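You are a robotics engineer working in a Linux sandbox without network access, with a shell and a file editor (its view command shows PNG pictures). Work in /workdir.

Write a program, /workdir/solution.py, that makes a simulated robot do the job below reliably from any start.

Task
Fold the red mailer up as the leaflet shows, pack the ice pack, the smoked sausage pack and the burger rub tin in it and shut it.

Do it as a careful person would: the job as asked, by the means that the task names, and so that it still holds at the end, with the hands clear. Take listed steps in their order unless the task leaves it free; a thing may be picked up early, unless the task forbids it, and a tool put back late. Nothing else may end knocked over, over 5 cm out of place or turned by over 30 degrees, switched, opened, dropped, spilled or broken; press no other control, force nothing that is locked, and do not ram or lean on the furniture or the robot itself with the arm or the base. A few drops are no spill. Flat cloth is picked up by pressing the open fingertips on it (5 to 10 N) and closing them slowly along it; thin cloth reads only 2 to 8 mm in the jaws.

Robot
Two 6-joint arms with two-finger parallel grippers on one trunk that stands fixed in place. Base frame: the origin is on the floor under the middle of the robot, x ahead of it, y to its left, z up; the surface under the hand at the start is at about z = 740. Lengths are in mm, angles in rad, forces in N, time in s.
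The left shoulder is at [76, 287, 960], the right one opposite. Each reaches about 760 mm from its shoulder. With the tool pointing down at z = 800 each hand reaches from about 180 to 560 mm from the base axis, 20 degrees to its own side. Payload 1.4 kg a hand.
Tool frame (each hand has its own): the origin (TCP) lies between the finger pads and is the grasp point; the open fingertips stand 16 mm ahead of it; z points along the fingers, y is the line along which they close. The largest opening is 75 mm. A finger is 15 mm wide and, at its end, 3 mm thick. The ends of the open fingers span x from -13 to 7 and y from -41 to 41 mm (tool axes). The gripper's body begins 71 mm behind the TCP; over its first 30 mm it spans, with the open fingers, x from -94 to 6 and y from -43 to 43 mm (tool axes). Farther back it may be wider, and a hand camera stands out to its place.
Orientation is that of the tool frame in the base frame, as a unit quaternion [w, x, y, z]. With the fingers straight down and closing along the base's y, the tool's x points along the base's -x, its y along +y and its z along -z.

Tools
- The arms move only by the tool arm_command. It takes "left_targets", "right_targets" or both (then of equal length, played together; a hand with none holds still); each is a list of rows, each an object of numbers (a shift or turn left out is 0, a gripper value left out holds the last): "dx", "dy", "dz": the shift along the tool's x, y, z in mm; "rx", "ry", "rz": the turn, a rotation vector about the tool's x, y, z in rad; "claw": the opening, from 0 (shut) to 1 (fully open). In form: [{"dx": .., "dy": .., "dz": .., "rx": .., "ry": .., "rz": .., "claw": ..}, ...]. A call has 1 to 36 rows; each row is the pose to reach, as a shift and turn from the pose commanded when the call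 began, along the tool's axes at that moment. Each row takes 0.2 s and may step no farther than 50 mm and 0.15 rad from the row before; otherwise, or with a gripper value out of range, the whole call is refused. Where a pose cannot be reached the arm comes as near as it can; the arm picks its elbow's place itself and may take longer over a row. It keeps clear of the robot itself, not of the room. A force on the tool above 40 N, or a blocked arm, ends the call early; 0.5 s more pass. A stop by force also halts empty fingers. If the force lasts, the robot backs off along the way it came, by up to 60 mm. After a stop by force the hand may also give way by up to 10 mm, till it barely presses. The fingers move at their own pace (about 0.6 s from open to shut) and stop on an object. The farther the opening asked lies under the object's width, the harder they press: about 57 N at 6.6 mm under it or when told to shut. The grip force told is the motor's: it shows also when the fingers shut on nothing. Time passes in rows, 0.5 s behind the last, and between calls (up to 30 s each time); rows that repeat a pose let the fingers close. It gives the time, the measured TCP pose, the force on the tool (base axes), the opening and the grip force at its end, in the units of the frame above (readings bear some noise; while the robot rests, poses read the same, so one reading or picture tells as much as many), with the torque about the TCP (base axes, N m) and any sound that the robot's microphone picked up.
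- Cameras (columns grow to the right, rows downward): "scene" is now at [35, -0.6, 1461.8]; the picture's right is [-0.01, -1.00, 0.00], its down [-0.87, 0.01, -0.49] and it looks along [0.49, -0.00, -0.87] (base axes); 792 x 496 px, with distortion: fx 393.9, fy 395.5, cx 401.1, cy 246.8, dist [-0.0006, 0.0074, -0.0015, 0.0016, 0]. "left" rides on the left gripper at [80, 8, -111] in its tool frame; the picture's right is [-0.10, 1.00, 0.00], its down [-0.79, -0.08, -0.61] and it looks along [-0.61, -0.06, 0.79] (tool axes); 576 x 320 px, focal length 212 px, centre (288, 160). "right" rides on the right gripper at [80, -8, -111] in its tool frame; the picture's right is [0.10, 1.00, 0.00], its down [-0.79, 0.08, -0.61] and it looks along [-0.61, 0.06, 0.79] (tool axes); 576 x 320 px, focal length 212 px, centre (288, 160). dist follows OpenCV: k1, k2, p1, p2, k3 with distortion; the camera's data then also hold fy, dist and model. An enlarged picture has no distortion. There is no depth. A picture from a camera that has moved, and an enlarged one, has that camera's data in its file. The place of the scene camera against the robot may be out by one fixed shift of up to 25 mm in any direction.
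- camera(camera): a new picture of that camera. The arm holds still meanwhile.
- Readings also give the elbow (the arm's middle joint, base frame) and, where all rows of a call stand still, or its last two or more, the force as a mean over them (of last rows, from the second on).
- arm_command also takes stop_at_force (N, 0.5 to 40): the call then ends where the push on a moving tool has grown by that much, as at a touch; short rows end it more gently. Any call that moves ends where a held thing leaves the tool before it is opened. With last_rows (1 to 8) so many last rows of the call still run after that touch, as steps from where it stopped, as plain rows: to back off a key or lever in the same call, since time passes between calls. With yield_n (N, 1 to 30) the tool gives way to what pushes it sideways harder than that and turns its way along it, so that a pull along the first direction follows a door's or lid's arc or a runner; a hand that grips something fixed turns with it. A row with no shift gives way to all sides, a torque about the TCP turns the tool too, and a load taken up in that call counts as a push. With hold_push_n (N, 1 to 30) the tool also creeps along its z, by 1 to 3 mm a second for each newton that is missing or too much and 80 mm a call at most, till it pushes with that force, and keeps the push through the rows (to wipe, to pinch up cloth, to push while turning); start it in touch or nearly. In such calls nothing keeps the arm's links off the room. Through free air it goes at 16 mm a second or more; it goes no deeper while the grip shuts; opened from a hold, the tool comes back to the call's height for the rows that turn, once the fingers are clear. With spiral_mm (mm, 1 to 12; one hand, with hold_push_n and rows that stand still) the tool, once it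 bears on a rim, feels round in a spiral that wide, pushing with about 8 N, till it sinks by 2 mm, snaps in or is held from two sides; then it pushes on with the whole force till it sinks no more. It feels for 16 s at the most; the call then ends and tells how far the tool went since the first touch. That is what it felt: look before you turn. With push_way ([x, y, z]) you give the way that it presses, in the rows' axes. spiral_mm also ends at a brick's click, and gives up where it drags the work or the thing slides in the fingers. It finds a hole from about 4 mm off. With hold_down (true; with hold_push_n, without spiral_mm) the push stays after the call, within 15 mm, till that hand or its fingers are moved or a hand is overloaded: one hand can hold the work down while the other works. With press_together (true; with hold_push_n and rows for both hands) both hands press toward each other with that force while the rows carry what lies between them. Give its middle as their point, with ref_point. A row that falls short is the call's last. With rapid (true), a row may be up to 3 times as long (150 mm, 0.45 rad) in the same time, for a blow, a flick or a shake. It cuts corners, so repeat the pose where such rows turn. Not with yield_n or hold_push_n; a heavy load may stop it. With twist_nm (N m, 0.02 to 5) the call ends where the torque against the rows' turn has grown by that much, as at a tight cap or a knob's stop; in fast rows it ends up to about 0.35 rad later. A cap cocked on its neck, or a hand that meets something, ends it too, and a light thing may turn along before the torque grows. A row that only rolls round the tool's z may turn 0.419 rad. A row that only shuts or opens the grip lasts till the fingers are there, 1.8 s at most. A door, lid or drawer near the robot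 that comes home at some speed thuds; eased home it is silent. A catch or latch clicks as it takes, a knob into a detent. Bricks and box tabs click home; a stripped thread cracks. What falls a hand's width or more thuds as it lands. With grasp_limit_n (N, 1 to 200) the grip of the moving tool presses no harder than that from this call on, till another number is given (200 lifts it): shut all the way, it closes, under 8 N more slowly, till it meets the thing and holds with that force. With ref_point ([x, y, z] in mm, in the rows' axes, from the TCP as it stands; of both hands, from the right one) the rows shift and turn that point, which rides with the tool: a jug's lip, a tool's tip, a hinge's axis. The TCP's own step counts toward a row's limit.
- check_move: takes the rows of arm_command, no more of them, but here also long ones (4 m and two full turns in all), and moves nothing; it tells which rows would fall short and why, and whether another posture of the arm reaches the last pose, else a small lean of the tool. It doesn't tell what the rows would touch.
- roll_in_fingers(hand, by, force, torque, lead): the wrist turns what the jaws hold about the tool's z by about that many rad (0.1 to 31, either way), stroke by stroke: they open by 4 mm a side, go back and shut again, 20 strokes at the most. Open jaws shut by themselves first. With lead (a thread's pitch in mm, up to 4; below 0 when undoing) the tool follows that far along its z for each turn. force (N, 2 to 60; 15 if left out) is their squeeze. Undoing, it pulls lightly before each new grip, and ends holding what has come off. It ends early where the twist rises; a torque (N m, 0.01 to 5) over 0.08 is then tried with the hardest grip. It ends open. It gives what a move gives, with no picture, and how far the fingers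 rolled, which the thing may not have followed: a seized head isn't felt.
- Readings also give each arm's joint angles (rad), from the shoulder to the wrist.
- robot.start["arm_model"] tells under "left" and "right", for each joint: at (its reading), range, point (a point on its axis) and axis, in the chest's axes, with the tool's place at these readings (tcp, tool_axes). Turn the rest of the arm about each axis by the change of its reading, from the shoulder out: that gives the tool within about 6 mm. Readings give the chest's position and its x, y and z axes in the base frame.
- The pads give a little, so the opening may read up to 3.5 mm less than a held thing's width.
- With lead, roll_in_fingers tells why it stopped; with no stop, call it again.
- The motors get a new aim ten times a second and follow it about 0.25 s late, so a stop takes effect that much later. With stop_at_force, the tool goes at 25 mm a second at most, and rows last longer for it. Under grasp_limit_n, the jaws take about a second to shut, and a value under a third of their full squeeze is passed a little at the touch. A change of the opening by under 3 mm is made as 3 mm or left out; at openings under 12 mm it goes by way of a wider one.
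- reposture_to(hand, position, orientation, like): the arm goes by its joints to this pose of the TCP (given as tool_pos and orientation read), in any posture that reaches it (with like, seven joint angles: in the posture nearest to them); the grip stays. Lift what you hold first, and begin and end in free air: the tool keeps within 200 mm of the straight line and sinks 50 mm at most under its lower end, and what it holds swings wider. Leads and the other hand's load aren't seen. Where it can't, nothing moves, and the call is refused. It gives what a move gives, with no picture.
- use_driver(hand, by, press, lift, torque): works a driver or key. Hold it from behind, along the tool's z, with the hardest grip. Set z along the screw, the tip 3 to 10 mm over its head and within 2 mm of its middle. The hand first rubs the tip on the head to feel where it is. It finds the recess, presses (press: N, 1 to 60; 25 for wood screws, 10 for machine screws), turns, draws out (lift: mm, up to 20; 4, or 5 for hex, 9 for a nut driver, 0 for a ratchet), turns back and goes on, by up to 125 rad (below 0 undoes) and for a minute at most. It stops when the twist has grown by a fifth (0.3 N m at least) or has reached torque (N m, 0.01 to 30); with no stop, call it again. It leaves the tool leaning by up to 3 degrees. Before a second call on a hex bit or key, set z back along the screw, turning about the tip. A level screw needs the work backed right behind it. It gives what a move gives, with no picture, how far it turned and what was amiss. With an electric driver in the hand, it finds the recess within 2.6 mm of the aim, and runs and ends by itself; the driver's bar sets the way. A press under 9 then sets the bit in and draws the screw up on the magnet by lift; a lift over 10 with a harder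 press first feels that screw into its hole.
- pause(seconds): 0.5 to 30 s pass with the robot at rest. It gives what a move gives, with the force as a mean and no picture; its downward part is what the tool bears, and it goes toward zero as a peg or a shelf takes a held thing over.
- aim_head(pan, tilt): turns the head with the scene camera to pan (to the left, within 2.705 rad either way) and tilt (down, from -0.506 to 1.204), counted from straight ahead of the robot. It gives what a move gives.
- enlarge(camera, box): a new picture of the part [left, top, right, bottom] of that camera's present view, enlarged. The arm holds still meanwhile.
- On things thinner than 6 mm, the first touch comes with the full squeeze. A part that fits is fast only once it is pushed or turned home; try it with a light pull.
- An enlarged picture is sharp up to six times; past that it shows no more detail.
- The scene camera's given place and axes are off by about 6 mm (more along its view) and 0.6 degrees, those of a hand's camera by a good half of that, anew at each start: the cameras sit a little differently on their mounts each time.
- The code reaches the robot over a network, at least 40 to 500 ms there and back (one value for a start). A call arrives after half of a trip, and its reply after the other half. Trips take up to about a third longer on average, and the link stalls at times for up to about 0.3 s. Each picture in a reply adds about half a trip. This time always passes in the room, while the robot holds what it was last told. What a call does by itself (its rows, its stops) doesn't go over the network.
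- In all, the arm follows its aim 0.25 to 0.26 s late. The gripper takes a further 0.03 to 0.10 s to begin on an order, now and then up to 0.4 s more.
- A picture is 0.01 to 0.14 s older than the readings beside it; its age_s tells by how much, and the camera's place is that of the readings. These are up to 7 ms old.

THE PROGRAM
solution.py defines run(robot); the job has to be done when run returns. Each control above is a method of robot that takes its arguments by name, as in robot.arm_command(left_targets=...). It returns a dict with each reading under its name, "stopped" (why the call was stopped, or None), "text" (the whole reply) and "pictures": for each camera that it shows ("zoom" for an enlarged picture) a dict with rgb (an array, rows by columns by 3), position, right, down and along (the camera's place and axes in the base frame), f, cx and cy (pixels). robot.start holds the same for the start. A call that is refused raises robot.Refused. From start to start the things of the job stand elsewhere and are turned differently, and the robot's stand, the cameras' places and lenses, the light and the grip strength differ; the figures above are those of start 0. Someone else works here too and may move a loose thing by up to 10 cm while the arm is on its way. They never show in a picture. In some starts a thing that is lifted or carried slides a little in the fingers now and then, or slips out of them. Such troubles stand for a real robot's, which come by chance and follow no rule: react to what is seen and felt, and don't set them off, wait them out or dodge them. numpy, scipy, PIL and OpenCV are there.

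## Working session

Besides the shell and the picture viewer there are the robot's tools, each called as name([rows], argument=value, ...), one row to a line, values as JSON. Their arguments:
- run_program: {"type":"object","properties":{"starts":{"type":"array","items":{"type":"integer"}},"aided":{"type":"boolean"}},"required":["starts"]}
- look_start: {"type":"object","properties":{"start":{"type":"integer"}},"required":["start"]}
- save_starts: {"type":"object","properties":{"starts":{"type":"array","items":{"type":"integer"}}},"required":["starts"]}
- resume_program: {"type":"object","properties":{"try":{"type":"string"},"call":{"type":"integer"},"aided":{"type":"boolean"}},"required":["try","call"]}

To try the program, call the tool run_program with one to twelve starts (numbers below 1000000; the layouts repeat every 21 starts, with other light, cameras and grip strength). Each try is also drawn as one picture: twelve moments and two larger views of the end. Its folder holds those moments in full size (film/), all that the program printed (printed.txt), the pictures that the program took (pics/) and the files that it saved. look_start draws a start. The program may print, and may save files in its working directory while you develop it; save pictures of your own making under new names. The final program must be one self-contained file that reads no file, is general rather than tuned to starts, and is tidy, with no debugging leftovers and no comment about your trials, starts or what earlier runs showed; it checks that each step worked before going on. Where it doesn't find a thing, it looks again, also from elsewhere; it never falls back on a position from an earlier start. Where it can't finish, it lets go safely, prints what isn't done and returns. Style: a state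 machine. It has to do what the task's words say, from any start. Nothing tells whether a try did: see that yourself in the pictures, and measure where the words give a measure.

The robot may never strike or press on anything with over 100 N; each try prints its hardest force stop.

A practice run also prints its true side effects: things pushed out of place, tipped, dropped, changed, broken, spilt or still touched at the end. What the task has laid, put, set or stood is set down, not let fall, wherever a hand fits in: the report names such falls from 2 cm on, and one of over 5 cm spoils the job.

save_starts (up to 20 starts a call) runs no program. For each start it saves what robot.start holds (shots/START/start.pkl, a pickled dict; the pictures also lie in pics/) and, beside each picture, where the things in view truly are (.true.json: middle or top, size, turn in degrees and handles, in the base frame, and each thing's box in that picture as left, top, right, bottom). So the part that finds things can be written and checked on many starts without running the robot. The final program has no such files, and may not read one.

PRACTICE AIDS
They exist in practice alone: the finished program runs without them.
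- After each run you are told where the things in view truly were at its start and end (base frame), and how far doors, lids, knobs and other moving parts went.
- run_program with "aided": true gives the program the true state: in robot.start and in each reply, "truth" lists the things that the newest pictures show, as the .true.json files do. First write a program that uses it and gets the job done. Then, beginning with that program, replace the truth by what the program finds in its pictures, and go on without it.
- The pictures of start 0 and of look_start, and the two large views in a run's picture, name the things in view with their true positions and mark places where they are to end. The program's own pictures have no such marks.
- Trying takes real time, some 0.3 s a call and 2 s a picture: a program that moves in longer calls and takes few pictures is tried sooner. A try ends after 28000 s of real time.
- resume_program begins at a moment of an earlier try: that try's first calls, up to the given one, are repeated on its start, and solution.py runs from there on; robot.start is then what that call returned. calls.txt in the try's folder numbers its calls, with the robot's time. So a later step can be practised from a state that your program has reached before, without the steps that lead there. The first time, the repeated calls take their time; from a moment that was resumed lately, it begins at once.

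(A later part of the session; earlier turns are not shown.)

```bash
cd /workdir; cat src/c_view.py dev/harness.py dev/e3.py dev/x.py dev/q5.py tools/mk.sh tools/last.sh
```

```text
# ---------------------------------------------------------------- pictures

class View:
    """An undistorted picture with the pose of its camera."""

    def __init__(self, rgb, f, centre, pose):
        self.rgb, self.f, self.centre, self.pose = rgb, np.asarray(f, float), np.asarray(centre, float), pose

    @classmethod
    def of(cls, picture):
        rgb, f = picture["rgb"], (picture["f"], picture.get("fy", picture["f"]))
        centre = (picture["cx"], picture["cy"])
        if picture.get("dist") is not None:
            K = np.array([[f[0], 0, centre[0] - 0.5], [0, f[1], centre[1] - 0.5], [0, 0, 1]])
            rgb = cv2.undistort(rgb, K, np.asarray(picture["dist"], float))
        axes = np.array([picture["right"], picture["down"], picture["along"]]).T
        return cls(rgb, f, centre, Pose(picture["position"], Rotation.from_matrix(axes).as_matrix()))

    def at(self, pose):
        return View(self.rgb, self.f, self.centre, pose)

    def depth(self, points):
        return (points - self.pose.p) @ self.pose.R[:, 2]

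    def project(self, points):
        local = (points - self.pose.p) @ self.pose.R
        return local[..., :2] / np.maximum(local[..., 2:], 1.0) * self.f + self.centre - 0.5

    def on_plane(self, pixels, z):
        flat = (np.asarray(pixels, float) + 0.5 - self.centre) / self.f
        rays = np.concatenate([flat, np.ones_like(flat[..., :1])], -1) @ self.pose.R.T
        return self.pose.p + rays * (z - self.pose.p[2]) / rays[..., 2:]

    def top_view(self, xs, ys, z):
        """The picture as it lies on a level plane: rows along x, columns along y."""
        X, Y = np.meshgrid(xs, ys, indexing="ij")
        points = np.stack([X, Y, np.full(X.shape, z)], -1)
        pixels = self.project(points).astype("f4")
        pixels[self.depth(points) < 10] = -10
        return cv2.remap(self.rgb, pixels[..., 0], pixels[..., 1], cv2.INTER_LINEAR)


def redness(rgb):
    rgb = rgb.astype("f4")
    return (rgb[..., 0] - rgb[..., 1]) / (rgb[..., 0] + rgb[..., 1] + 20)


def sample(image, pixels):
    return map_coordinates(image, [pixels[..., 1], pixels[..., 0]], order=1, cval=np.nan)


# ---------------------------------------------------------------- the flat blank
# Mailer frame: origin in the middle of the floor, on the table; x to the lid, y to the left.

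CARD = 2.8
HALF_OUTLINE = [
    (325.7, 0), (325.7, 70), (324, 78.4), (319.3, 85.6), (312.1, 90.4), (303.7, 92.1), (264.5, 92.1),
    (264.5, 97.5), (256.6, 97.5), (236.8, 155.8), (192, 155.8), (174, 145.5), (159.5, 134.3), (146, 120),
    (139.5, 107.5), (137.8, 97.5), (134.9, 97.5), (134.9, 105), (132.7, 105), (130, 142), (116.7, 167.2),
    (74.5, 167.2), (70, 163), (70, 107), (67.9, 107), (67.9, 176.9), (63.5, 176.9), (60.4, 248.8),
    (-60.4, 248.8), (-63.5, 176.9), (-67.9, 176.9), (-67.9, 107), (-70, 107), (-70, 163), (-74.5, 167.2),
    (-116.7, 167.2), (-130, 142), (-132.7, 105), (-134.1, 105), (-134.1, 11), (-127, 8), (-123.5, 0)]
OUTLINE = np.array(HALF_OUTLINE + [(x, -y) for x, y in HALF_OUTLINE[-2:0:-1]], float)


def outline_samples():
    """Points along the blank's free edges, and the way out of the card at each."""
    points, normals = [], []
    for a, b in zip(OUTLINE, np.roll(OUTLINE, -1, 0)):
        length = np.linalg.norm(b - a)
        if length < 7:
            continue
        along = (b - a) / length
        for t in np.linspace(2.5, length - 2.5, int(length / 5)):
            x, y = a + along * t
            in_slit = (64 < abs(x) < 72 and 100 < abs(y) < 168) or (130 < x < 141 and abs(y) < 115)
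            on_tab = abs(y) > 248 and 20 < abs(x) < 51
            if not (in_slit or on_tab):
                points.append((x, y, CARD))
                normals.append((along[1], -along[0], 0))
    return np.array(points), np.array(normals)


EDGE_POINTS, EDGE_NORMALS = outline_samples()


def fit_blank(view, blank, reaches=(24, 16, 10, 5, 3, 3)):
    """Move the camera until the flat blank's outline lies on the picture's.

    Gives the camera's pose, its covariance and the number of edge points that agree."""
    points, normals = blank(EDGE_POINTS), EDGE_NORMALS @ blank.R.T
    smooth = gaussian_filter(view.rgb.astype("f4"), (0.6, 0.6, 0))
    red, light = smooth[..., 0] - smooth[..., 1], smooth.max(2)
    level = max(np.percentile(red, 97), 20.0)
    pose, rows = view.pose, np.arange(len(points))
    for reach in reaches:
        now = view.at(pose)
        pixels = now.project(points)
        along = now.project(points + 0.5 * np.cross([0, 0, 1], normals)) - pixels
        across = along[:, ::-1] * [1, -1] / (np.linalg.norm(along, axis=1)[:, None] + 1e-9)
        across *= np.sign(((now.project(points + 0.5 * normals) - pixels) * across).sum(1))[:, None]
        steps = np.arange(-reach - 3, reach + 3.01, 0.5)
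        line = pixels[:, None] + across[:, None] * steps[None, :, None]
        r, bright = sample(red, line), sample(light, line)
        drop = np.nan_to_num(r[:, :-2] - r[:, 2:])
        k = 5 + drop[:, 5:-6].argmax(1)
        good = ((now.depth(points) > 20) & (drop[rows, k] > 0.1 * level) & (r[rows, k - 4] > 0.4 * level)
                & (r[rows, k + 7] < 0.2 * level) & (bright[rows, k + 7] > 0.42 * bright[rows, k - 4]))
        if good.sum() < 20:
            return view.pose, None, 0
        a, b, c = drop[rows, k - 1], drop[rows, k], drop[rows, k + 1]
        peak = np.clip(0.25 * (a - c) / np.minimum(a - 2 * b + c, -1e-6), -0.5, 0.5)
        found = (pixels + across * (steps[k + 1] + peak)[:, None])[good]
        for _ in range(3):
            def misses(x):
                return ((view.at(pose.moved(x)).project(points[good]) - found) * across[good]).sum(1)
            miss, J = misses(np.zeros(6)), slopes(misses, np.zeros(6), [0.1] * 3 + [1e-3] * 3)
            weight = 1 / (1 + (miss / max(0.5, reach / 4)) ** 2)
            A = J.T @ (J * weight[:, None]) + np.diag([1e-2] * 3 + [1e2] * 3)
            pose = pose.moved(-np.linalg.solve(A, J.T @ (weight * miss)))
    return pose, np.linalg.inv(A), int((np.abs(miss) < 0.7).sum())


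def search_blank(view):
    """The flat blank's rough pose, found anywhere on the table, and how well it matches (0 to 1)."""
    cell = 5.0
    xs, ys = np.arange(-150, 1000, cell), np.arange(-750, 750, cell)
    top = view.top_view(xs, ys, TABLE + CARD)
    red = redness(top)
    known = top.max(2) > 0.3 * np.median(top.max(2)[red > 0.25]) if (red > 0.25).any() else red > 1
    score = np.where(red > 0.25, 1.0, np.where(known & (red < 0), -1.0, 0.0)).astype("f4")
    best = (-np.inf, None)
    for yaw in range(-180, 180, 3):
        corners = (OUTLINE @ rz(yaw)[:2, :2].T / cell + 72)[:, ::-1]
        mask = cv2.fillPoly(np.zeros((145, 145), "u1"), [np.round(corners * 8).astype("i4")], 1, shift=3)
        rim = cv2.dilate(mask, np.ones((7, 7), "u1")) - mask
        match = cv2.matchTemplate(score, mask.astype("f4") - rim, cv2.TM_CCORR) / (mask.sum() + rim.sum())
        i, j = np.unravel_index(match.argmax(), match.shape)
        if match[i, j] > best[0]:
            best = (match[i, j], Pose([xs[i + 72], ys[j + 72], TABLE], rz(yaw)))
    return best[1], best[0]


FINGERTIPS = np.array([[6, -39.7, 16], [6, 39.7, 16]])


def find_fingertips(views, mount):
    """Pixels of the two open fingertips, from pictures of one hand's camera with the blank behind them."""
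    light = np.mean([v.rgb.max(2) for v in views], 0)
    pixels = []
    for u, v in np.round(views[0].at(mount).project(FINGERTIPS)).astype(int):
        patch = light[v - 16:v + 22, u - 18:u + 19]
        dark, back = np.percentile(patch, 4), np.median(patch[:6])
        finger = np.clip((back - patch) / max(back - dark, 1.0), 0, 1)
        finger[finger < 0.35] = 0
        width = finger.sum(1)
        narrow = np.flatnonzero(width < 1.5)
        if back - dark < 25 or not len(narrow) or narrow[-1] > len(width) - 8:
            return None
        row = narrow[-1] + 1
        top = row - (width[row] - 1.5) / (width[row] - width[row - 1])
        column = (finger[row:row + 3] * np.arange(37)).sum() / finger[row:row + 3].sum()
        pixels.append((u - 18 + column, v - 16 + top))
    return np.array(pixels)

import json, pickle, time, traceback
np.set_printoptions(precision=1, suppress=True, linewidth=220)
LOG = open('log.txt', 'w')
def say(*a):
    print(*a, file=LOG, flush=True)
class Spy:
    """wraps the robot: remembers the newest truth"""
    def __init__(s, robot):
        s._r = robot; s.start = robot.start; s.Refused = robot.Refused; s.T = {}; s.n = 0; s.clock = 0; s.note(robot.start)
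    def note(s, r):
        s.new = {t['name'].replace('red mailer ', ''): t for t in r.get('truth') or []}; s.T.update(s.new); s.clock = r.get('clock', s.clock)
    def __getattr__(s, name):
        f = getattr(s._r, name)
        def g(**k):
            s.n += 1; r = f(**k); s.note(r)
            if r.get('stopped'): say('  STOP', s.n, r['stopped'])
            extra = [l for l in r['text'].split('\n') if 'sound' in l or 'heard' in l or 'of reach' in l]
            if extra: say('  TEXT', s.n, extra)
            return r
        return g
    def angles(s):
        ab = lambda n: ''.join(w[0] for w in n.split()[:-1]).upper() + n.split()[-1]
        m = s.new.get('red mailer')
        return ' '.join('%s=%d' % (ab(n), t['now']) for n, t in sorted(s.new.items()) if 'now' in t and abs(t['now']) >= 1) + (' @%d,%d,%d' % (*m['centre'][:2], m['yaw'] + 90) + (' tilt%d' % m['tilt'] if m.get('tilt') else '') if m else '')
def save(name, view):
    cv2.imwrite(name + '.jpg', view.rgb[..., ::-1], [cv2.IMWRITE_JPEG_QUALITY, 92])
def park(h): return Pose([230,SIDE[h]*470,1000],rz(-SIDE[h]*20)@DOWN)
def tool(p,R,at=(0,0,16)): return Pose(np.asarray(p,float)-R@np.asarray(at,float),R)
def survey(b,n=8,seed=0):
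    b.move(45,left=park('left'),right=park('right'))
    b.robot.aim_head(pan=0.,tilt=1.08)
    v=b.scene(); box,sc=search_blank(v)
    v=b.scene(box(EDGE_POINTS)); cam,cov,cnt=fit_blank(v,box); say('blank',box.p,box.yaw(),sc,cnt,cam.p-v.pose.p)
    turn=logm(cam.R@v.pose.R.T)[2]; fix=Pose(v.pose.p*[1,1,0],rz(-np.degrees(turn)))*Pose(-cam.p*[1,1,0],np.eye(3))
    box,cam=fix*box,fix*cam
    b.head_shift=cam.p-v.pose.p; b.head_turn=v.pose.R.T@cam.R; b.whole.pose=cam
    rng=np.random.default_rng(seed)
    for h in HANDS:
        s=SIDE[h]; arm=b.arm[h]; views=[]
        for k in range(n):
            while 1:
                p=box([rng.uniform(-90,120),s*rng.uniform(-40,190),rng.uniform(60,130)])
                R=ry(rng.uniform(-35,20))@rx(rng.uniform(-35,35))@rz(-s*rng.uniform(-30,130))@DOWN
                q,e=arm.ik(Pose(p,R))
                if e<1 and (q>arm.limits[:,0]+.2).all() and (q<arm.limits[:,1]-.2).all() and q[2]>.5 and arm.chain(q)[2][:,1].max()<420+(s<0)*500: break
            b.move(45,rest=1,**{h:Pose(p,R)}); v=b.hand_view(h); cam,cov,cnt=fit_blank(v,box)
            say(h,cnt,cam.minus(v.pose)*[1,1,1,57,57,57])
            views.append(v)
            if cnt>50:
                arm.sightings.append((b.joints(h),b.read(h),v.mount,cam,cov)); b.recalibrate(h)
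        tips=find_fingertips(views,v.mount); say('tips',tips-v.at(v.mount).project(FINGERTIPS),'model',v.at(arm.true_mount(v.mount)).project(FINGERTIPS)-v.at(v.mount).project(FINGERTIPS))
        arm.tip_sightings.append((View(None,v.f,v.centre,None),v.mount,FINGERTIPS,tips)); b.recalibrate(h)
        say(h,np.degrees(arm.terms[:16]),arm.terms[16:19],np.degrees(arm.terms[19:22]),arm.terms[22:])
        b.move(45,**{h:[Pose(b.goal[h].pose.p*[1,1,0]+[0,0,930],b.goal[h].pose.R),park(h)]})
    return box

import base64, zlib
def plain(o):
    if isinstance(o,dict): return {k:plain(v) for k,v in o.items() if k not in('robot','r','pictures','truth')}
    if isinstance(o,(list,tuple)): return type(o)(plain(v) for v in o)
    if isinstance(o,View): return {'__c':'View',**plain(dict(o.__dict__,rgb=np.zeros_like(o.rgb) if o.rgb is not None else None))}
    if type(o).__name__ in globals() and hasattr(o,'__dict__'): return {'__c':type(o).__name__,**plain(o.__dict__)}
    return o
def unplain(o):
    if isinstance(o,dict):
        d={k:unplain(v) for k,v in o.items() if k!='__c'}
        if '__c' not in o: return d
        c=globals()[o['__c']]; r=c.__new__(c); r.__dict__.update(d); return r
    if isinstance(o,(list,tuple)): return type(o)(unplain(v) for v in o)
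    return o
class X:
    def __init__(s,robot):
        s.r=Spy(robot); s.b=Body(s.r); s.box=quick(s.b); s.box0=s.box; s.true0=s.truebox(); s.stage=0
    def truebox(s):
        m=s.r.new['red mailer']; return Pose([*m['centre'][:2],740],rz(m['yaw']+90))
    def look(s,tag='look'):
        v=s.b.scene(s.box([[-150,-260,0],[-150,260,0],[200,260,0],[200,-260,0],[70,0,270]])); save('%03d_%s'%(s.r.n,tag),v)
        pickle.dump((plain(v.pose),v.f,v.centre,plain(s.box),s.r.new),open('%03d_%s.pkl'%(s.r.n,tag),'wb'))
        if 'red mailer' in s.r.new: s.box=s.box0*s.true0.inv()*s.truebox()
        say(s.r.n,tag,'|',s.r.angles())
    def T(s,p,R,at=(0,0,16),w=None,F=(0,0,0),fat=None): return Goal(s.box*tool(p,R,at),w,s.box.R@np.array(F,float),at if fat is None else fat)
    def tip(s,h,at): return s.box.inv()(s.b.pose(h)(at))
    def rep(s,tag,h='left',at=(0,0,16),pic=None):
        b=s.b; box=s.box
        if pic=='scene': save('%03d_%s'%(s.r.n,tag),b.scene(box([[-150,-260,0],[-150,260,0],[200,260,0],[200,-260,0],[70,0,270]])))
        elif pic: save('%03d_%s'%(s.r.n,tag),b.hand_view(h if pic=='same' else pic))
        say(s.r.n,tag,'tip',s.tip(h,at),'goal',box.inv()(b.goal[h].pose(at)),'F',box.R.T@b.reading[h+'_wrist_force'],'w %.0f/%.0f'%(b.width(h),b.reading[h+'_grasp_force']),'|',s.r.angles())
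QLOG=[]
_send=Body.send
def send(s,rows,o):
    before={h:s.joints(h) for h in rows}; r=_send(s,rows,o)
    for h,p in rows.items(): QLOG.append((h,np.array([q for _,q,_ in p]),before[h],s.joints(h),p[-1][2].wrench,s.reading[h+'_wrist_force'],s.reading[h+'_torque'],s.width(h),s.reading[h+'_grasp_force']))
    pickle.dump(QLOG,open('qlog.pk','wb')); return r
Body.send=send
def run(robot):
    try:
        if RESUME:
            d=pickle.loads(zlib.decompress(base64.b64decode(RESUME))); x=unplain(d['x']); x.r=x.b.robot=Spy(robot); x.r.n=d['n']; x.r.T=d['T']
        else: x=X(robot)
        while x.stage<len(STAGES):
            STAGES[x.stage](x); x.stage+=1
            pickle.dump({'x':plain(x),'n':x.r.n,'T':x.r.T},open('ck%d.pk'%x.stage,'wb')); say('== checkpoint',x.stage,'call',x.r.n,'t',x.r.clock)
    except Exception: say([l.strip() for l in traceback.format_exc().split('\n') if 'line' in l][1:3],traceback.format_exc().split('\n')[-2][:400])
# left [-0.3, 0.1, -0.2, -2.0, 2.5, -3.9, -0.5, 0.5, -0.1, -0.1, -0.2, -0.1, -0.0, 0.0, 0.4, 0.0] [-3.8 -1.6  2.8] [-13.2 -27.4  -0.4]
# right [0.3, -0.4, -0.2, 0.2, -0.3, 1.1, -0.5, -0.3, -0.2, -0.1, -0.3, 0.0, 0.1, 0.1, 0.3, 0.0] [-0.5 -2.  -4.9] [ -0.1 -18.7   0.3]
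TERMS= {'left': [-0.004944710325600663, 0.0013354244937907123, -0.0035924055048428467, -0.034152160706707416, 0.043776773903639814, -0.06891342452223286, -0.008410361228032412, 0.008565185769505013, -0.0018032147244104195, -0.002016507831631225, -0.0031853036660047956, -0.0008910631927814824, -0.0004642606729233183, 0.000813457089283208, 0.007115414088340078, 0.0008567255662497194, -3.824737737984915, -1.621651492702388, 2.7562370046629456, -0.004239879512495696, 0.0007721957130777348, 0.001407690026186913, -13.159603545132077, -27.352508808833434, -0.4193694775926925], 'right': [0.004642578703025929, -0.006544058288380369, -0.0034330029609161467, 0.003787015612229629, -0.005815177350659481, 0.019868826257664885, -0.008452409883480248, -0.005606656657671978, -0.0032768726798993665, -0.0010632070600134214, -0.005617740050651782, 0.0001282951896016349, 0.0008952575241339476, 0.0011298086311252466, 0.0059209064707325156, 0.0004419173350105645, -0.546148016676362, -2.042253763590171, -4.943865494464792, -0.00025550338044547354, -0.00691394437034583, 0.0006802474276025343, -0.11112333953484915, -18.702994945993346, 0.27908832748629553]}

def quick(b):
    b.move(45,left=park('left'),right=park('right'))
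    b.robot.aim_head(pan=0.,tilt=1.08)
    v=b.scene(); box,sc=search_blank(v)
    v=b.scene(box(EDGE_POINTS)); cam,cov,cnt=fit_blank(v,box)
    turn=logm(cam.R@v.pose.R.T)[2]; fix=Pose(v.pose.p*[1,1,0],rz(-np.degrees(turn)))*Pose(-cam.p*[1,1,0],np.eye(3))
    box,cam=fix*box,fix*cam
    b.head_shift=cam.p-v.pose.p; b.head_turn=v.pose.R.T@cam.R; b.whole.pose=cam
    for h in HANDS:
        b.arm[h].terms=np.array(TERMS[h]); b.goal[h].pose=b.arm[h].true_pose(b.posture[h],b.command[h])
    return box

#!/bin/bash
# mk.sh [-r RUN STAGE] files...
cd /workdir; R="RESUME=None"
if [ "$1" = -r ]; then R=$(python3 -c "
import glob,base64,zlib,pickle,sys
f=glob.glob('runs/%03d_*/ck$3.pk'%$2)[0]; d=open(f,'rb').read(); print(f,'call',pickle.loads(d)['n'],file=sys.stderr); print('RESUME=',repr(base64.b64encode(zlib.compress(d))))"); shift 3; fi
(cat src/[a-d]_*.py dev/harness.py dev/e3.py dev/x.py "$@"; echo "$R") > solution.py; python3 -m py_compile solution.py
#!/bin/bash
cd /workdir; d=$(ls -d runs/* | tail -1); cat $d/log.txt; python3 tools/mont.py ${1:-4} ${2:-440} $d/[0-9]*.jpg
```

```bash
cd /workdir; cat dev/s4.py dev/s5.py dev/s6.py dev/s7.py dev/s8.py
```

```text
UP=vec(0,0,1); U=vec(1,0,0); V=vec(0,1,0)
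OTHER={'left':'right','right':'left'}
def ang(x,name,default=0):
    return x.r.T.get(name,{}).get('now',default) if not hasattr(x,'dry') else default
def home(x,*hs):
    x.b.move(45,**{h:[x.b.goal[h].pose.shifted(0,SIDE[h]*40,50),park(h)] for h in hs})
def hold(x,h,p,R,w,F=22,at=(6,0,16),high=130,side=(0,0,0)):
    x.b.move(40,**{h:[x.T(vec(*p)+[0,0,high],R,at,w),x.T(vec(*p)+[0,0,12],R,at)]})
    x.b.move(8,rest=1,**{h:[x.T(vec(*p)+[0,0,2],R,at),x.T(vec(*p)+[0,0,2],R,at,F=vec(0,0,-F)+side)]})
def unhold(x,h,up=(0,0,110)):
    g=x.b.goal[h].pose; x.b.move(10,**{h:[g,g.shifted(0,0,8)]}); x.b.move(30,**{h:g.shifted(x.box.R@up)})
def sweep(x,h,legs,step=12,gain=1.,tag='sw',most=2.,fin=3):
    """legs: lists of (p,R,at,w,F); the forces are scaled by what the lag shows"""
    b=x.b
    for k,leg in enumerate(legs+[legs[-1][-1:]]*fin):
        b.move(step,**{h:[x.T(p,R,at,w,vec(*F)*gain) for p,R,at,w,F in leg]})
        p,R,at,w,F=leg[-1]; d=x.box.R@unit(F); lag=(x.box(p)-b.pose(h)(at))@d
        J=b.arm[h].jacobian(b.joints(h),b.pose(h)(at))[1][:3]; soft=((d@J)**2/Arm.STIFFNESS).sum()
        say('   ',tag,'tip',x.tip(h,at),'goal',vec(*p),'lag %.1f f %.1f soft %.1f'%(lag,gain*np.linalg.norm(F),soft),'F',x.box.R.T@b.reading[h+'_wrist_force'])
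        if k>=len(legs)-1 and lag<1.5: break
        gain=np.clip(gain+.8*lag/soft/np.linalg.norm(F),.4,most)
    return gain
class Flap:
    def __init__(s,H,out,L,R0):
        s.H,s.out,s.L,s.R0=vec(*H),vec(*out),L,R0; s.axis=np.cross(out,UP); s.sy=-np.sign(R0[:,1]@out)
    def R(s,t): return expm(s.axis*np.radians(t))@s.R0
    def way(s,a): return s.out*cosd(a)+UP*sind(a)
    def at(s,a,r=None): return s.H+UP*1.3+s.way(a)*(s.L if r is None else r)
    def inner(s,w,d=0): return vec(0,s.sy*w/2,16-d)
    def outer(s,w,d=0): return vec(0,-s.sy*w/2,16-d)
def stroke(x,h,f,a0,top,press=20,grip=12,t0=-2):
    b,T=x.b,x.T; out=f.out
    at=f.inner(75); mid=f.inner(8); p=f.H+out*min(-3,f.L*cosd(a0)+4-75)+UP*2.3
    b.move(40,**{h:([T(p+UP*90,f.R(t0),at,75)] if x.tip(h,at)[2]>70 else [])+[T(p+UP*(9+f.L*sind(a0)),f.R(t0),at,75)]}); b.settle(**{h:b.goal[h].pose})
    b.move(8,**{h:[T(p,f.R(t0),at),T(p,f.R(t0),at,F=-UP*9,fat=mid)]})
    w=f.L*cosd(a0)-1
    b.move(6,rest=3,grasp_limit_n=7,**{h:T(p,f.R(t0),f.inner(75*.5+w*.5),30,F=-UP*9,fat=mid)}); w=b.width(h); at=f.inner(w); p=x.tip(h,at); say('  shut',w,p)
    F=-UP*press-out*grip*.4
    b.move(6,**{h:T(p,f.R(t0),at,30,F=-UP*press,fat=mid)})
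    b.move(6,rest=2,grasp_limit_n=grip,**{h:T(p,f.R(t0),at,26,F=-UP*press-out*grip*.2,fat=mid)})
    b.move(10,rest=15,**{h:[T(p,f.R(3),at,F=F),T(p,f.R(top+2),at,F=F)]}); x.rep('top',h,at)
    b.move(10,rest=2,**{h:[T(p,f.R(top+2),at,75,F=F),T(p,f.R(top),at,75,F=-UP*3)]})
    at=f.inner(75); b.move(20,**{h:[T(p+UP*25,f.R(top*.9),at),T(p+UP*60+out*5,f.R(5),at)]}); x.see(h)
def grab(x,h,f,a,t,most=24,grip=15):
    b,T=x.b,x.T; R=f.R(t); d=min(most,(f.at(a)[2]-5)/cosd(t)); w=lambda c: 3+d/np.tan(np.radians(c-t)); w0=w(a)+16; n=f.way(t)
    b.move(30,**{h:[T(f.at(a)+n*5-R[:,2]*(d+20),R,f.outer(w0,d),w0)]}); b.settle(**{h:b.goal[h].pose})
    b.move(10,**{h:[T(f.at(a)+n*5,R,f.outer(w0,d),w0),T(f.at(a),R,f.outer(w0,d),w0)]}); x.rep('in',h,f.outer(w0,d))
    b.move(10,rest=1,grasp_limit_n=grip,**{h:T(f.at(a),R,f.outer(w(a),d),0)}); x.rep('jam',h,f.outer(w(a),d))
    b.move(10,rest=2,grasp_limit_n=30,**{h:[T(f.at(c),R,f.outer(w(c),d),0,-UP*2) for c in np.linspace(a,90+t,7)[1:]]}); x.rep('grab',h)
    return f.L-d
def gripped(x,f,a,r,w=0,F=(0,0,0),lift=0): return x.T(f.at(a,r)+UP*lift,f.R(a-90),(0,0,16),w,F)
def see(x,h):
    if hasattr(x,'dry'): return x.rep('see')
    save('%03d_see'%x.r.n,x.b.hand_view(h)); m=x.r.new.get('red mailer')
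    if m: x.box=x.box0*x.true0.inv()*x.truebox()
    say(x.r.n,'see',x.r.angles())
X.see=see
FRONT=Flap((-66.5,50,0),-U,67.6,rz(-90)@DOWN)
def s_none(x): pass
def s_strokes(x):
    for k in range(2): stroke(x,'left',FRONT,ang(x,'front wall',10*k),36)
def s_grab(x):
    f=Flap((-66.5,50,0),-U,67.6,rx(-15)@rz(-90)@DOWN); b=x.b
    r=grab(x,'left',f,ang(x,'front wall',20),-15)
    b.move(12,rest=30,left=[gripped(x,f,a,r,F=-UP*5) for a in (80,90,100,118)]); x.rep('turn')
    b.move(12,rest=1,left=[gripped(x,f,a,r,F=-UP*1) for a in (100,85,72)]); x.rep('back',pic=None)
def about(x,f,pose,turn):
    H=x.box(f.H+UP*1.3); R=expm(x.box.R@f.axis*np.radians(turn)); return Pose(H+R@(pose.p-H),R@pose.R)
def holdA(x,h,F=28): hold(x,h,(-12,SIDE[h]*15,0),ry(-32)@DOWN,75,F,high=95,side=(7,0,0))
def holdB(x,h,F=25): s=SIDE[h]; hold(x,h,(-3,s*45,0),rx(-s*33)@rz(-s*90)@DOWN,55,F,high=95)
WORK=Pose([386,10,740],rz(0))
def s_back(x):
    b,T=x.b,x.T; f=FRONT
    for k in range(2):
        x.look(); G=x.box.inv()*b.pose('left') if k==0 else G
        g=WORK*G if k==0 else WORK*x.box.inv()*b.goal['left'].pose
        b.move(15,rest=1,left=g.shifted(0,0,1-k))
        if hasattr(x,'dry'): x.box=WORK
    x.look(); g=b.goal['left'].pose
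    b.move(20,rest=1,left=about(x,f,g,-5).shifted(0,0,70)); x.rep('pitch',pic='scene')
    b.move(40,rest=3,right=Goal(park('right'),0))
    at=(6,0,16); Ra=lambda a: rz(-32*np.clip((88-a)/55,0,1))@rx(np.interp(a,[0,28],[55,63]))@DOWN; s=100
    P=lambda a,v=-80,f=None: ([66.5+s*cosd(a)+3*sind(a),v,s*sind(a)-8*cosd(a)],Ra(a),at,0,vec(-sind(a),0,cosd(a))*(1+a/26 if f is None else f))
    b.move(40,right=[T([120,-230,110],Ra(0),at,0),T([130,-185,8],Ra(0),at,0)]); x.rep('pre','right',at)
    b.move(20,right=[T([160,-125,7],Ra(0),at,0),T(*P(28,f=.3))]); x.rep('under','right',at)
    g=about(x,f,g,4); b.move(15,left=g.shifted(0,0,2)); b.move(15,rest=2,left=Goal(g,30)); b.move(30,left=g.shifted(-g.R[:,2]*60)); x.look('open')
    holdA(x,'left'); x.rep('held',pic='scene')
    sweep(x,'right',[[P(a) for a in (35,50,65)],[P(a) for a in (80,95)],[P(113)]],15,tag='back',most=3.5,fin=5); x.rep('a110','right',at,'scene')
    b.move(15,right=[T(*P(90,f=2)),T(*P(65,-100,0)),T(*P(60,-200,0))]); x.look()
def ears(x,h):
    b,T=x.b,x.T; s=SIDE[h]; r=42; z=30
    b.move(40,rest=4,**{h:Goal(b.goal[h].pose,0)})
    for e,name in ((1,'back wall'),(-1,'front wall')):
        wall=ang(x,name,65); W=ry(e*(90-wall))
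        at=(6 if e>0 else 0,0,16)
        Ra=lambda a: rz(s*.4*min(a,110))@rx(-s*54)@DOWN if e>0 else rx(-s*(12+.2*a))@rz(s*(50-.3*a))@DOWN
        way=lambda a: W@vec(-e*sind(a),s*cosd(a),0); nrm=lambda a: W@vec(-e*cosd(a),-s*sind(a),0)
        P=lambda a,k=1,g=0: (vec(e*66.5,s*105,0)+W@UP*z+r*way(a)-((2 if e>0 else 7)+g)*nrm(a),Ra(a),at,0,k*(.8+a/28)*nrm(a))
        p=P(0,0,14); b.move(40,**{h:[T(p[0]+([0,s*55,45] if e>0 else [0,s*10,50]),*p[1:]),T(*p)]})
        sweep(x,h,[[P(a) for a in (10,30,50,70,90)],[P(125)]],15,tag='ear'); x.rep('ear',h,at)
        p=P(65,0,8); b.move(25,**{h:[T(*P(95,.4)),T(*p),T(p[0]+[0,s*60,55],*p[1:])]})
    x.rep('ears',h,at)
def s_ears1(x):
    ears(x,'right'); home(x,'right'); unhold(x,'left',(-40,10,110)); home(x,'left'); x.look()
def s_ears2(x):
    holdB(x,'right'); ears(x,'left'); home(x,'left'); x.look()
def chain(s,al,be,r,u):
    q=vec(108.2,1.3)+68*vec(cosd(al),sind(al))+6.9*vec(cosd((al+be)/2),sind((al+be)/2))+r*vec(cosd(be),sind(be)); return vec(u,s*q[0],q[1])
def side_lift(x,h):
    b,T=x.b,x.T; s=SIDE[h]; u=-12; name=h+' inner wall'
    f=Flap((u,s*183.1,0),V*s,65.7,DOWN); stroke(x,h,f,0,42,16,9)
    a=ang(x,name,22)+ang(x,h+' wall top',0); f=Flap((u,s*183.1,0),V*s,65.7,ry(-15)@DOWN); r=grab(x,h,f,a,a-48)
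    C=lambda al,be,F: (chain(s,al,be,r,u),f.R(be-90),(0,0,16),0,F)
    b.move(12,rest=20,**{h:[T(*C(0,be,-UP*3)) for be in (80,100,122)]}); x.rep('bent',h)
    nrm=lambda al: vec(0,-s*sind(al),cosd(al))
    sweep(x,h,[[C(al,min(122,140-al*.4),nrm(al)*(.5+al/12)) for al in leg] for leg in ((15,30,45),(60,75),(88,))],12,tag='swing',fin=3); x.rep('swung',h)
    b.move(12,rest=15,**{h:T(*C(88,105,nrm(88)*7))})
    b.move(12,**{h:[T(*C(al,110,nrm(al)*(al-55)/6)) for al in (75,55)]}); g=b.goal[h].pose
    b.move(12,rest=3,**{h:Goal(g,50)}); b.move(25,**{h:Goal(g.shifted(-g.R[:,2]*45),75)}); x.see(h); x.look()
def side_roll(x,h):
    b,T=x.b,x.T; s=SIDE[h]; u=-12; f=Flap((u,s*183.1,0),V*s,65.7,ry(-15)@DOWN); r=48
    al=ang(x,h+' outer wall',53); be=al+ang(x,h+' wall top',30)+ang(x,h+' inner wall',35); at=f.inner(75)+[0,f.sy*2,0]
    nrm=lambda a: vec(0,-s*sind(a),cosd(a))
    P=lambda al,be,F,g=0: (chain(s,al,be,r,u)-nrm(be)*(2+g),f.R(0),at,75,F)
    p=P(al,be,UP*0,12); b.move(25,**{h:[T(p[0]+UP*35+V*s*10,*p[1:]),T(*p)]}); x.rep('pre',h,at)
    for al,be,F in ((68,150,2.5),(78,175,4),(82,200,5),(84,215,6)):
        b.move(10,rest=1,**{h:T(*P(al,be,nrm(be)*F-V*s*1.5))}); x.rep('roll',h,at)
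    for w,z,F in ((45,28,5),(30,22,8),(18,18,8),(0,18,8)):
        b.move(8,rest=5,grasp_limit_n=40,**{h:T(vec(u,s*111,z),f.R(0),f.outer(max(w,11)),w,-V*s*F-UP*4)}); x.rep('squeeze',h)
    b.move(8,rest=3,**{h:T(vec(u,s*105,18),f.R(0),w=45)}); b.move(20,**{h:T(vec(u,s*105,110),f.R(0))}); x.see(h); home(x,h); x.look()
STAGES=[s_none,s_strokes,s_grab,s_back,s_ears1,s_ears2,lambda x:side_lift(x,'left'),lambda x:side_roll(x,'left')]
def side_lift(x,h):
    b,T=x.b,x.T; s=SIDE[h]; u=-12; name=h+' inner wall'
    f=Flap((u,s*183.1,0),V*s,65.7,DOWN); stroke(x,h,f,0,42,16,9)
    a=ang(x,name,22)+ang(x,h+' wall top',0); f=Flap((u,s*183.1,0),V*s,65.7,ry(-15)@DOWN); r=grab(x,h,f,a,a-48)
    C=lambda al,be,F: (chain(s,al,be,r,u),f.R(be-90),(0,0,16),0,F)
    for be in (100,120,140,150):
        b.move(12,rest=5,**{h:T(*C(0,be,-UP*3))}); say(x.r.n,'nopic',x.r.angles(),list(b.reading['pictures'])); x.rep('bent',h)
    b.move(12,rest=25,**{h:T(*C(0,150,-UP*3))}); x.rep('bent',h)
    b.move(12,**{h:T(*C(0,100,UP*0))})
    holdB(x,OTHER[h])
    nrm=lambda al: vec(0,-s*sind(al),cosd(al))
    for al in (25,50,70):
        b.move(12,rest=5,**{h:T(*C(al,min(116,100+al),nrm(al)*(.3+al/40)))}); x.rep('swing',h)
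    b.move(12,rest=2,**{h:T(*C(38,115,UP*0))}); g=b.goal[h].pose
    b.move(12,rest=3,**{h:Goal(g,40)}); b.move(25,**{h:Goal(g.shifted(-g.R[:,2]*35),75)}); x.see(h)
def side_roll(x,h):
    b,T=x.b,x.T; s=SIDE[h]; u=-12; f=Flap((u,s*183.1,0),V*s,65.7,ry(-15)@DOWN)
    al=ang(x,h+' outer wall',35); nrm=lambda a: vec(0,-s*sind(a),cosd(a))
    K=lambda al,r: vec(u,s*(108.2+r*cosd(al)),1.3+r*sind(al))
    def P(al,r,t,w,F,g=0): return (K(al,r)-nrm(al)*(1.5+g),f.R(t),f.outer(w),w,F)
    p=P(al,60,-45,75,UP*0,12); b.move(25,**{h:[T(p[0]-p[1][:,2]*60,*p[1:]),T(*p)]}); x.rep('pre',h,p[2])
    sweep(x,h,[[P(a,60,-45,75,nrm(a)*(a-25)/20) for a in leg] for leg in ((50,65),(78,),(87,))],12,tag='up'); x.rep('up',h,p[2],'same')
    for r,t,w,F in ((60,-45,42,3),(60,-25,42,3),(60,-10,42,2),(55,0,42,2),(42,0,42,2),(30,0,36,2),(20,0,28,2),(18,0,18,2),(18,0,12,2),(18,0,0,2)):
        b.move(8,rest=4,grasp_limit_n=60,**{h:T(*P(89,r,t,w,-V*s*F))}); x.rep('roll',h,f.outer(w),'same' if r in(55,30) or w==0 else None)
    b.move(8,rest=20,**{h:b.goal[h]}); x.rep('held',h)
    b.move(8,rest=3,**{h:T(*P(89,18,0,0,-UP*15))}); x.rep('down',h)
    b.move(8,rest=3,**{h:T(vec(u,s*105,18),f.R(0),w=45)}); x.rep('open',h); b.move(20,**{h:T(vec(u,s*105,110),f.R(0))}); x.see(h)
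STAGES=[s_none,lambda x:side_lift(x,'left'),lambda x:side_roll(x,'left')]
def s_over(x):
    b,T=x.b,x.T; f=Flap((-66.5,20,0),-U,67.6,rx(-48)@rz(-90)@DOWN); r=48; g=b.goal['left'].pose
    x.look(); b.move(12,rest=2,left=Goal(g,22)); b.move(15,left=gripped(x,f,68,r,22)); b.move(12,rest=5,grasp_limit_n=40,left=gripped(x,f,68,r,0)); x.rep('regrip')
    for a,F,rest in ((100,3,1),(125,4,1),(140,5,1),(145,6,1),(145,6,12),(145,6,20)):
        b.move(12,rest=rest,left=gripped(x,f,a,r,F=-UP*F)); x.rep('turn'); say('   torque',x.box.R.T@b.reading['left_torque']*1000,'tool',np.degrees(logm(b.pose('left').R@b.goal['left'].pose.R.T)))
    b.move(12,rest=1,left=[gripped(x,f,a,r,F=-UP*1) for a in (120,88)]); g=b.goal['left'].pose
    b.move(15,rest=2,left=Goal(g,25)); b.move(25,left=g.shifted(-g.R[:,2]*50)); x.rep('free'); home(x,'left'); x.look()
def front_ear(x,h):
    b,T=x.b,x.T; s=SIDE[h]; r=42; z=30; e=-1
    b.move(40,rest=4,**{h:Goal(b.goal[h].pose,0)})
    wall=ang(x,'front wall',85); W=ry(e*(90-wall)); at=(0,0,16)
    Ra=lambda a: rx(-s*(12+.2*a))@rz(s*(50-.3*a))@DOWN
    way=lambda a: W@vec(-e*sind(a),s*cosd(a),0); nrm=lambda a: W@vec(-e*cosd(a),-s*sind(a),0)
    P=lambda a,k=1,g=0: (vec(e*66.5,s*105,0)+W@UP*z+r*way(a)-(7+g)*nrm(a),Ra(a),at,0,k*(.8+a/60)*nrm(a))
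    p=P(0,0,14); b.move(40,**{h:[T(p[0]+[0,s*10,70],*p[1:]),T(*p)]})
    sweep(x,h,[[P(a) for a in (10,30,50,70,90)],[P(125)]],15,tag='ear'); b.move(10,rest=15,**{h:b.goal[h]}); x.rep('ear',h,at)
    p=P(65,0,8); b.move(25,**{h:[T(*P(95,.4)),T(*p),T(p[0]+[0,s*60,55],*p[1:])]}); x.rep('ears',h,at)
def s_ear(x):
    holdB(x,'right',20); front_ear(x,'left'); x.look()
def side_lift(x,h):
    b,T=x.b,x.T; s=SIDE[h]; u=-12; name=h+' inner wall'
    f=Flap((u,s*183.1,0),V*s,65.7,DOWN); stroke(x,h,f,0,42,16,9)
    a=ang(x,name,22)+ang(x,h+' wall top',0); f=Flap((u,s*183.1,0),V*s,65.7,ry(-15)@DOWN); r=grab(x,h,f,a,a-48)
    C=lambda al,be,F: (chain(s,al,be,r,u),f.R(be-90),(0,0,16),0,F)
    b.move(12,rest=10,**{h:[T(*C(0,be,-UP*2)) for be in (80,100)]}); x.rep('bent',h)
    nrm=lambda al: vec(0,-s*sind(al),cosd(al))
    sweep(x,h,[[C(al,116,nrm(al)*(.3+al/40)) for al in leg] for leg in ((15,30,45),(60,75),(90,))],12,tag='swing',fin=2); x.rep('swung',h)
    b.move(12,rest=20,**{h:b.goal[h]}); x.rep('swung',h)
    b.move(12,rest=1,**{h:[T(*C(al,105,nrm(al)*(al-52)/20)) for al in (75,52)]}); g=b.goal[h].pose
    b.move(12,rest=3,**{h:Goal(g,50)}); b.move(25,**{h:Goal(g.shifted(-g.R[:,2]*45),75)}); x.see(h)
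def side_roll(x,h):
    b,T=x.b,x.T; s=SIDE[h]; u=-25; f=Flap((u,s*183.1,0),V*s,65.7,ry(-15)@DOWN); r=40
    al=ang(x,h+' outer wall',53); be=al+ang(x,h+' wall top',0)+ang(x,h+' inner wall',45); at=f.inner(75)
    nrm=lambda a: vec(0,-s*sind(a),cosd(a))
    P=lambda al,be,F,g=0: (chain(s,al,be,r,u)-nrm(be)*(2+g),f.R(0),at,75,F)
    p=P(al,be,UP*0,12); b.move(25,**{h:[T(p[0]+UP*35+V*s*10,*p[1:]),T(*p)]}); x.rep('pre',h,at)
    for al,be,F in ((75,130,1),(85,150,2),(88,170,3),(88,190,3),(88,210,3),(88,225,3)):
        b.move(10,rest=2,**{h:T(*P(al,be,nrm(be)*F))}); x.rep('roll',h,at,'same' if be in(150,190) else None)
    for w,z,F in ((50,32,0),(36,25,0),(26,20,0),(18,18,0),(12,18,0),(0,18,0)):
        b.move(8,rest=5,grasp_limit_n=60,**{h:T(vec(u,s*min(104+w/2,120),z),f.R(0),f.outer(max(w,10)),w,-UP*2)}); x.rep('squeeze',h,pic='same' if w in (36,0) else None)
    b.move(8,rest=5,**{h:T(vec(u,s*105,14),f.R(0),w=0,F=-UP*8)}); x.rep('down',h)
    b.move(8,rest=3,**{h:T(vec(u,s*105,18),f.R(0),w=45)}); x.rep('open',h); b.move(20,**{h:T(vec(u,s*105,110),f.R(0))}); x.see(h)
STAGES=[s_none]*3+[s_over,s_ear,lambda x:side_lift(x,'left'),lambda x:side_roll(x,'left')]
def s_nudge(x):
    b,T=x.b,x.T; R=rx(-30)@rz(-90)@DOWN
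    b.move(40,left=[T([-105,30,120],R,w=0),T([-105,30,45],R)])
    for u,F in ((-72,1),(-68,2.5)):
        b.move(10,rest=8,left=T([u,30,45],R,F=U*F)); x.rep('nudge'); b.move(10,rest=2,left=T([-105,30,45],R)); x.rep('free')
    x.r.pause(seconds=20); x.rep('wait')
    b.move(20,left=[T([-105,30,100],R),T([-45,30,100],R),T([-55,30,50],R)])
    for u in (-80,-90):
        b.move(10,rest=5,left=T([u,30,50],R,F=-U*.5)); x.rep('back'); b.move(10,rest=2,left=T([-55,30,50],R)); x.rep('free')
    b.move(20,left=T([-55,30,120],R)); home(x,'left')
def s_gripfront(x):
    b=x.b; unhold(x,'right'); x.look(); f=Flap((-66.5,-55,0),-U,67.6,rx(30)@rz(90)@DOWN); a=ang(x,'front wall',75)
    b.move(25,right=[gripped(x,f,a,110,40),gripped(x,f,a,42,40)]); b.move(12,rest=3,grasp_limit_n=50,right=gripped(x,f,a,42,0))
    b.move(10,rest=2,right=[gripped(x,f,90,42,0,-UP*2),gripped(x,f,90,42,0,-UP*16)]); x.rep('gripped','right'); x.look()
STAGES=[s_none]*5+[s_nudge,s_gripfront,lambda x:side_lift(x,'left'),lambda x:side_roll(x,'left')]
def side_roll(x,h):
    b,T=x.b,x.T; s=SIDE[h]; u=10; f=Flap((u,s*183.1,0),V*s,65.7,ry(-22)@DOWN); r=40
    al=ang(x,h+' outer wall',53); be=al+ang(x,h+' wall top',0)+ang(x,h+' inner wall',45); at=f.inner(75)
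    nrm=lambda a: vec(0,-s*sind(a),cosd(a))
    P=lambda al,be,F,g=0: (chain(s,al,be,r,u)-nrm(be)*(2+g),f.R(0),at,75,F)
    if be>140:
        R=f.R(-30); K=vec(u,s*(108.2+50*cosd(al)),50*sind(al))-nrm(al)*8; o=f.outer(75)
        b.move(25,**{h:[T(K-R[:,2]*50,R,o,75),T(K,R,o,75)]})
        b.move(10,rest=2,**{h:T([u,s*112,52],f.R(-42),o,75,-V*s*2)}); x.rep('up',h,o)
        b.move(10,rest=2,**{h:T([u,s*113,52],f.R(-42),f.outer(48),48,-V*s*1.5)}); x.rep('up',h,o)
        for t in (-25,-10,0): b.move(10,rest=2,**{h:T([u,s*113,50],f.R(t),f.outer(48),48,-V*s*.5)}); x.rep('roll',h,f.outer(48))
    b.move(8,rest=2,**{h:T(vec(u,s*104.7,25),f.R(0),w=48)}); x.rep('low',h)
    for w in (30,20,14,10):
        b.move(8,rest=3,grasp_limit_n=60,**{h:Goal(b.goal[h].pose,w)}); x.rep('squeeze',h)
def s_palm(x):
    b,T=x.b,x.T; h='left'; s=1; R=ry(-42)@DOWN
    b.move(8,rest=2,**{h:T(vec(25,s*104.7,25),R,(6,0,16))}); x.rep('tilt',h,(6,0,16),'same')
    for z,F in ((17,0),(12,0),(8,2),(6,8),(5,16),(5,25)):
        b.move(8,rest=2,**{h:T(vec(25,s*104.7,z),R,(6,0,16),None,-UP*F,(6,0,-65))}); x.rep('press',h,(6,0,16))
    x.rep('press',h,(6,0,16),'same')
    b.move(8,rest=3,**{h:T(vec(25,s*104.7,15),R,(6,0,16),45)}); x.rep('open',h); b.move(20,**{h:T(vec(0,s*105,110),ry(-20)@DOWN)}); x.see(h)
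STAGES=[s_none]*9+[lambda x:side_roll(x,'left'),s_palm]
```

```bash
cd /workdir; cat dev/chk.py dev/coll.py dev/dry.py
```

```text
# clearance of the hand against the folded blank (box frame)
def _hand_cloud(w):
    P=[];N=[]
    def add(n,p): P.append(p); N.extend([n]*len(p))
    g=lambda *a: np.stack(np.meshgrid(*a,indexing='ij'),-1).reshape(-1,len(a))
    for sy,nm in((1,'+'),(-1,'-')):
        for z in np.arange(16,-61,-3.):
            x0=np.interp(-z,[-16,35,50,60],[-6,-55,-95,-95]); th=np.interp(-z,[-16,12,55],[3,7,24]); xs=np.r_[np.arange(x0,6,3.),6]
            add(('tip' if z>8 else 'fin')+nm,np.array([(x_,sy*(w/2+t),z) for x_ in xs for t in (0,th/2,th)]))
    add('plate',g(np.linspace(-95,6,20),np.linspace(-43,43,17),[-60,-67,-74,-81,-88]))
    a=np.linspace(0,6.28,24)
    add('motor',np.array([(-45+32*np.cos(t),32*np.sin(t),z) for t in a for z in np.arange(-88,-235,-7.)]))
    add('cam',g(np.linspace(68,98,5),np.linspace(-22,22,6),np.linspace(-131,-101,5))); add('cam',g(np.linspace(-10,70,12),[-10,10],[-124,-110]))
    return np.vstack(P),np.array(N)
_HC={}
def clear(pose,w,angles,skip=(),near=25):
    """pose in the box frame -> {panel: (distance, part)}"""
    k=round(w)
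    if k not in _HC: _HC[k]=_hand_cloud(k)
    P,N=_HC[k]; W=pose(P); out={}
    i=W[:,2].argmin(); out['table']=(W[i,2],N[i])
    for n,pn in PANELS.items():
        if n in skip: continue
        pp=panel_pose(n,angles)
        if abs(pp.R[2,2]-1)<1e-3 and pp.p[2]<1: continue
        L=pp.inv()(W); m=np.abs(L[:,2]-1.4)<near+2
        if not m.any(): continue
        L=L[m]; A=pn.outline[:,:2]; B=np.roll(A,-1,0); d=B-A; r=L[:,None,:2]-A
        t=np.clip((r*d).sum(2)/((d*d).sum(1)+1e-9),0,1); e=np.linalg.norm(r-t[...,None]*d,axis=2).min(1)
        cross=((A[:,1]>L[:,None,1])!=(B[:,1]>L[:,None,1]))&(L[:,None,0]<A[:,0]+(L[:,None,1]-A[:,1])*d[:,0]/(d[:,1]+1e-12)); ins=cross.sum(1)%2==1
        h=np.abs(L[:,2]-1.4); D=np.where(ins,h,np.hypot(e,h))-1.4
        D=np.where(ins&(h<2.6)&(np.char.find(N[m],'tip')<0),-e,D)
        i=D.argmin()
        if D[i]<near: out[n]=(D[i],N[m][i])
    return out
def short(n): return ''.join(w[0].upper() for w in n.split()[:-1])+n.split()[-1]
def show(c,near=15): return ' '.join('%s=%d(%s)'%(short(n),d,p) for n,(d,p) in sorted(c.items(),key=lambda t:t[1][0]) if d<near)
# capsule model of the robot (offline design aid)
def segdist(A,B):
    """A (n,2,3), B (m,2,3) -> (n,m)"""
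    p=A[:,None,0]; d1=A[:,None,1]-p; q=B[None,:,0]; d2=B[None,:,1]-q; r=p-q
    a=(d1*d1).sum(-1)+1e-9; e=(d2*d2).sum(-1)+1e-9; f=(d2*r).sum(-1); c=(d1*r).sum(-1); b=(d1*d2).sum(-1)
    s=np.clip((b*f-c*e)/(a*e-b*b+1e-6),0,1); t=np.clip((b*s+f)/e,0,1); s=np.clip((b*t-c)/a,0,1)
    return np.linalg.norm(r+d1*s[...,None]-d2*t[...,None],axis=-1)
NAMES=['upper','fore','wrist','j5','motor','plateA','plateB','cam','stalk','fing+','fing-','back+','back-']
def caps(arm,q,w):
    T,ax,P=arm.chain(q); y=w*37.5
    j5=P[4]+ax[4]*((T([-45,0,-170])-P[4])@ax[4])
    C=[(P[1],P[2]),(P[2],P[3]),(P[3],P[4]),(j5,j5+ax[4]*55)]
    C+=[T(np.array(s,float)) for s in [((-45,0,-100),(-45,0,-170)),((-80,-30,-75),(-80,30,-75)),((-10,-30,-75),(-10,30,-75)),((83,0,-116),(83,0,-116)),((0,0,-117),(70,0,-117)),
       ((0,y+2,10),(-5,y+12,-55)),((0,-y-2,10),(-5,-y-12,-55)),((0,y+2,10),(-80,y+12,-55)),((0,-y-2,10),(-80,-y-12,-55))]]
    return np.array(C)
# offline dry run: python3 dev/dry.py "x y yaw" stagefiles... [-s first last]
import sys,pickle,glob,os
os.chdir('/tmp'); W='/workdir/'
for f in sorted(glob.glob(W+'src/[a-d]_*.py'))+[W+'dev/harness.py',W+'dev/e3.py',W+'dev/x.py',W+'dev/coll.py']: exec(open(f).read())
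RAD=np.array([45,45,45,40,30,14,12,15,8,7,8,5,5.])
START=pickle.load(open(W+'shots/5/start.pkl','rb'))
def say(*a): pass
class Dummy:
    n=0;clock=0;T={};start=START
    def __getattr__(s,k): return lambda **a: None
class DryBody(Body):
    def __init__(s):
        Body.__init__(s,Dummy()); s.worst={}; s.rows=0; s.calls=0
    def pose(s,h): return s.goal[h].pose if hasattr(s,'goal') else Body.pose(s,h)
    def width(s,h): return s.goal[h].width if hasattr(s,'goal') else 75
    def note(s,k,v,info):
        if v<s.worst.get(k,(1e9,))[0]: s.worst[k]=(v,info)
    def send(s,rows,o):
        n=len(next(iter(rows.values()))); s.rows+=n; s.calls+=1
        for i in range(n):
            for h,r in rows.items():
                l=r[i][0].minus(s.command[h]); s.note('step',min(50-np.linalg.norm(l[:3]),(0.15-np.linalg.norm(l[3:]))*333),h[0])
                s.command[h],s.posture[h],s.goal[h]=r[i]
            C={h:caps(s.arm[h],s.posture[h],s.goal[h].width/75) for h in HANDS}
            d=segdist(C['left'],C['right'])-RAD[:,None]-RAD; k=d.argmin(); s.note('arms',d.min(),NAMES[k//13]+'/'+NAMES[k%13])
            for h in rows:
                a,q=s.arm[h],s.posture[h]; lim=a.limits.copy(); lim[2,0]=np.radians(25)
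                m=np.degrees(np.minimum(q-lim[:,0],lim[:,1]-q)); s.note('joint',m.min(),h[0]+str(m.argmin()+1))
                P=C[h][2:,0,None]+(C[h][2:,1]-C[h][2:,0])[:,None]*np.linspace(0,1,5)[:,None]
                d=np.hypot(np.maximum(P[...,0]-165,0),np.maximum(np.abs(P[...,2]-833)-36,0)).min(1)-RAD[2:]; s.note('body',d.min(),h[0]+NAMES[2+d.argmin()])
                G=caps(a,a.ik(s.goal[h].pose,q,False)[0],s.goal[h].width/75); d=G[:9,:,2].min(1)-RAD[:9]-740; s.note('table',d.min(),h[0]+NAMES[d.argmin()])
                y=s.goal[h].width/2+24; d=s.goal[h].pose(np.array([[a_,b_*y,c_] for a_,c_ in((6,-60),(-95,-55),(-55,-35)) for b_ in(1,-1)]))[:,2].min()-740; s.note('table',d,h[0]+'knuckle')
        return True
class DryX(X):
    def __init__(s,box):
        s.r=Dummy(); s.b=DryBody(); s.box=box; s.b.move(45,left=park('left'),right=park('right')); s.b.worst={}; s.dry=True
    def look(s,tag='look'): s.rep(tag)
    def rep(s,tag,*a,**k):
        lim={'arms':30,'body':10,'joint':6,'table':15,'step':0}
        t=' '.join('%s=%d(%s)%s'%(k,v,i,'!!' if v<lim[k] else '') for k,(v,i) in s.b.worst.items() if v<lim[k]+(20 if k!='step' else 0))
        if t: print('  ',tag,t)
        s.b.worst={}
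args=sys.argv[1:]; sl=slice(None)
if '-s' in args: i=args.index('-s'); sl=slice(int(args[i+1]),int(args[i+2])); args=args[:i]
for f in args[1:]: exec(open(W+f).read())
for pose in args[0].split(','):
    bx,by,ba=map(float,pose.split()); x=DryX(Pose([bx,by,740],rz(ba))); print('box',pose)
    for st in STAGES[sl]:
        try: st(x); x.rep('end '+st.__name__)
        except OutOfReach as e: print('  FAIL',st.__name__,e,[l.strip()[-30:] for l in traceback.format_exc().split('\n') if '<string>' in l][1:3]); break
    print('   rows',x.b.rows,'calls',x.b.calls)
```

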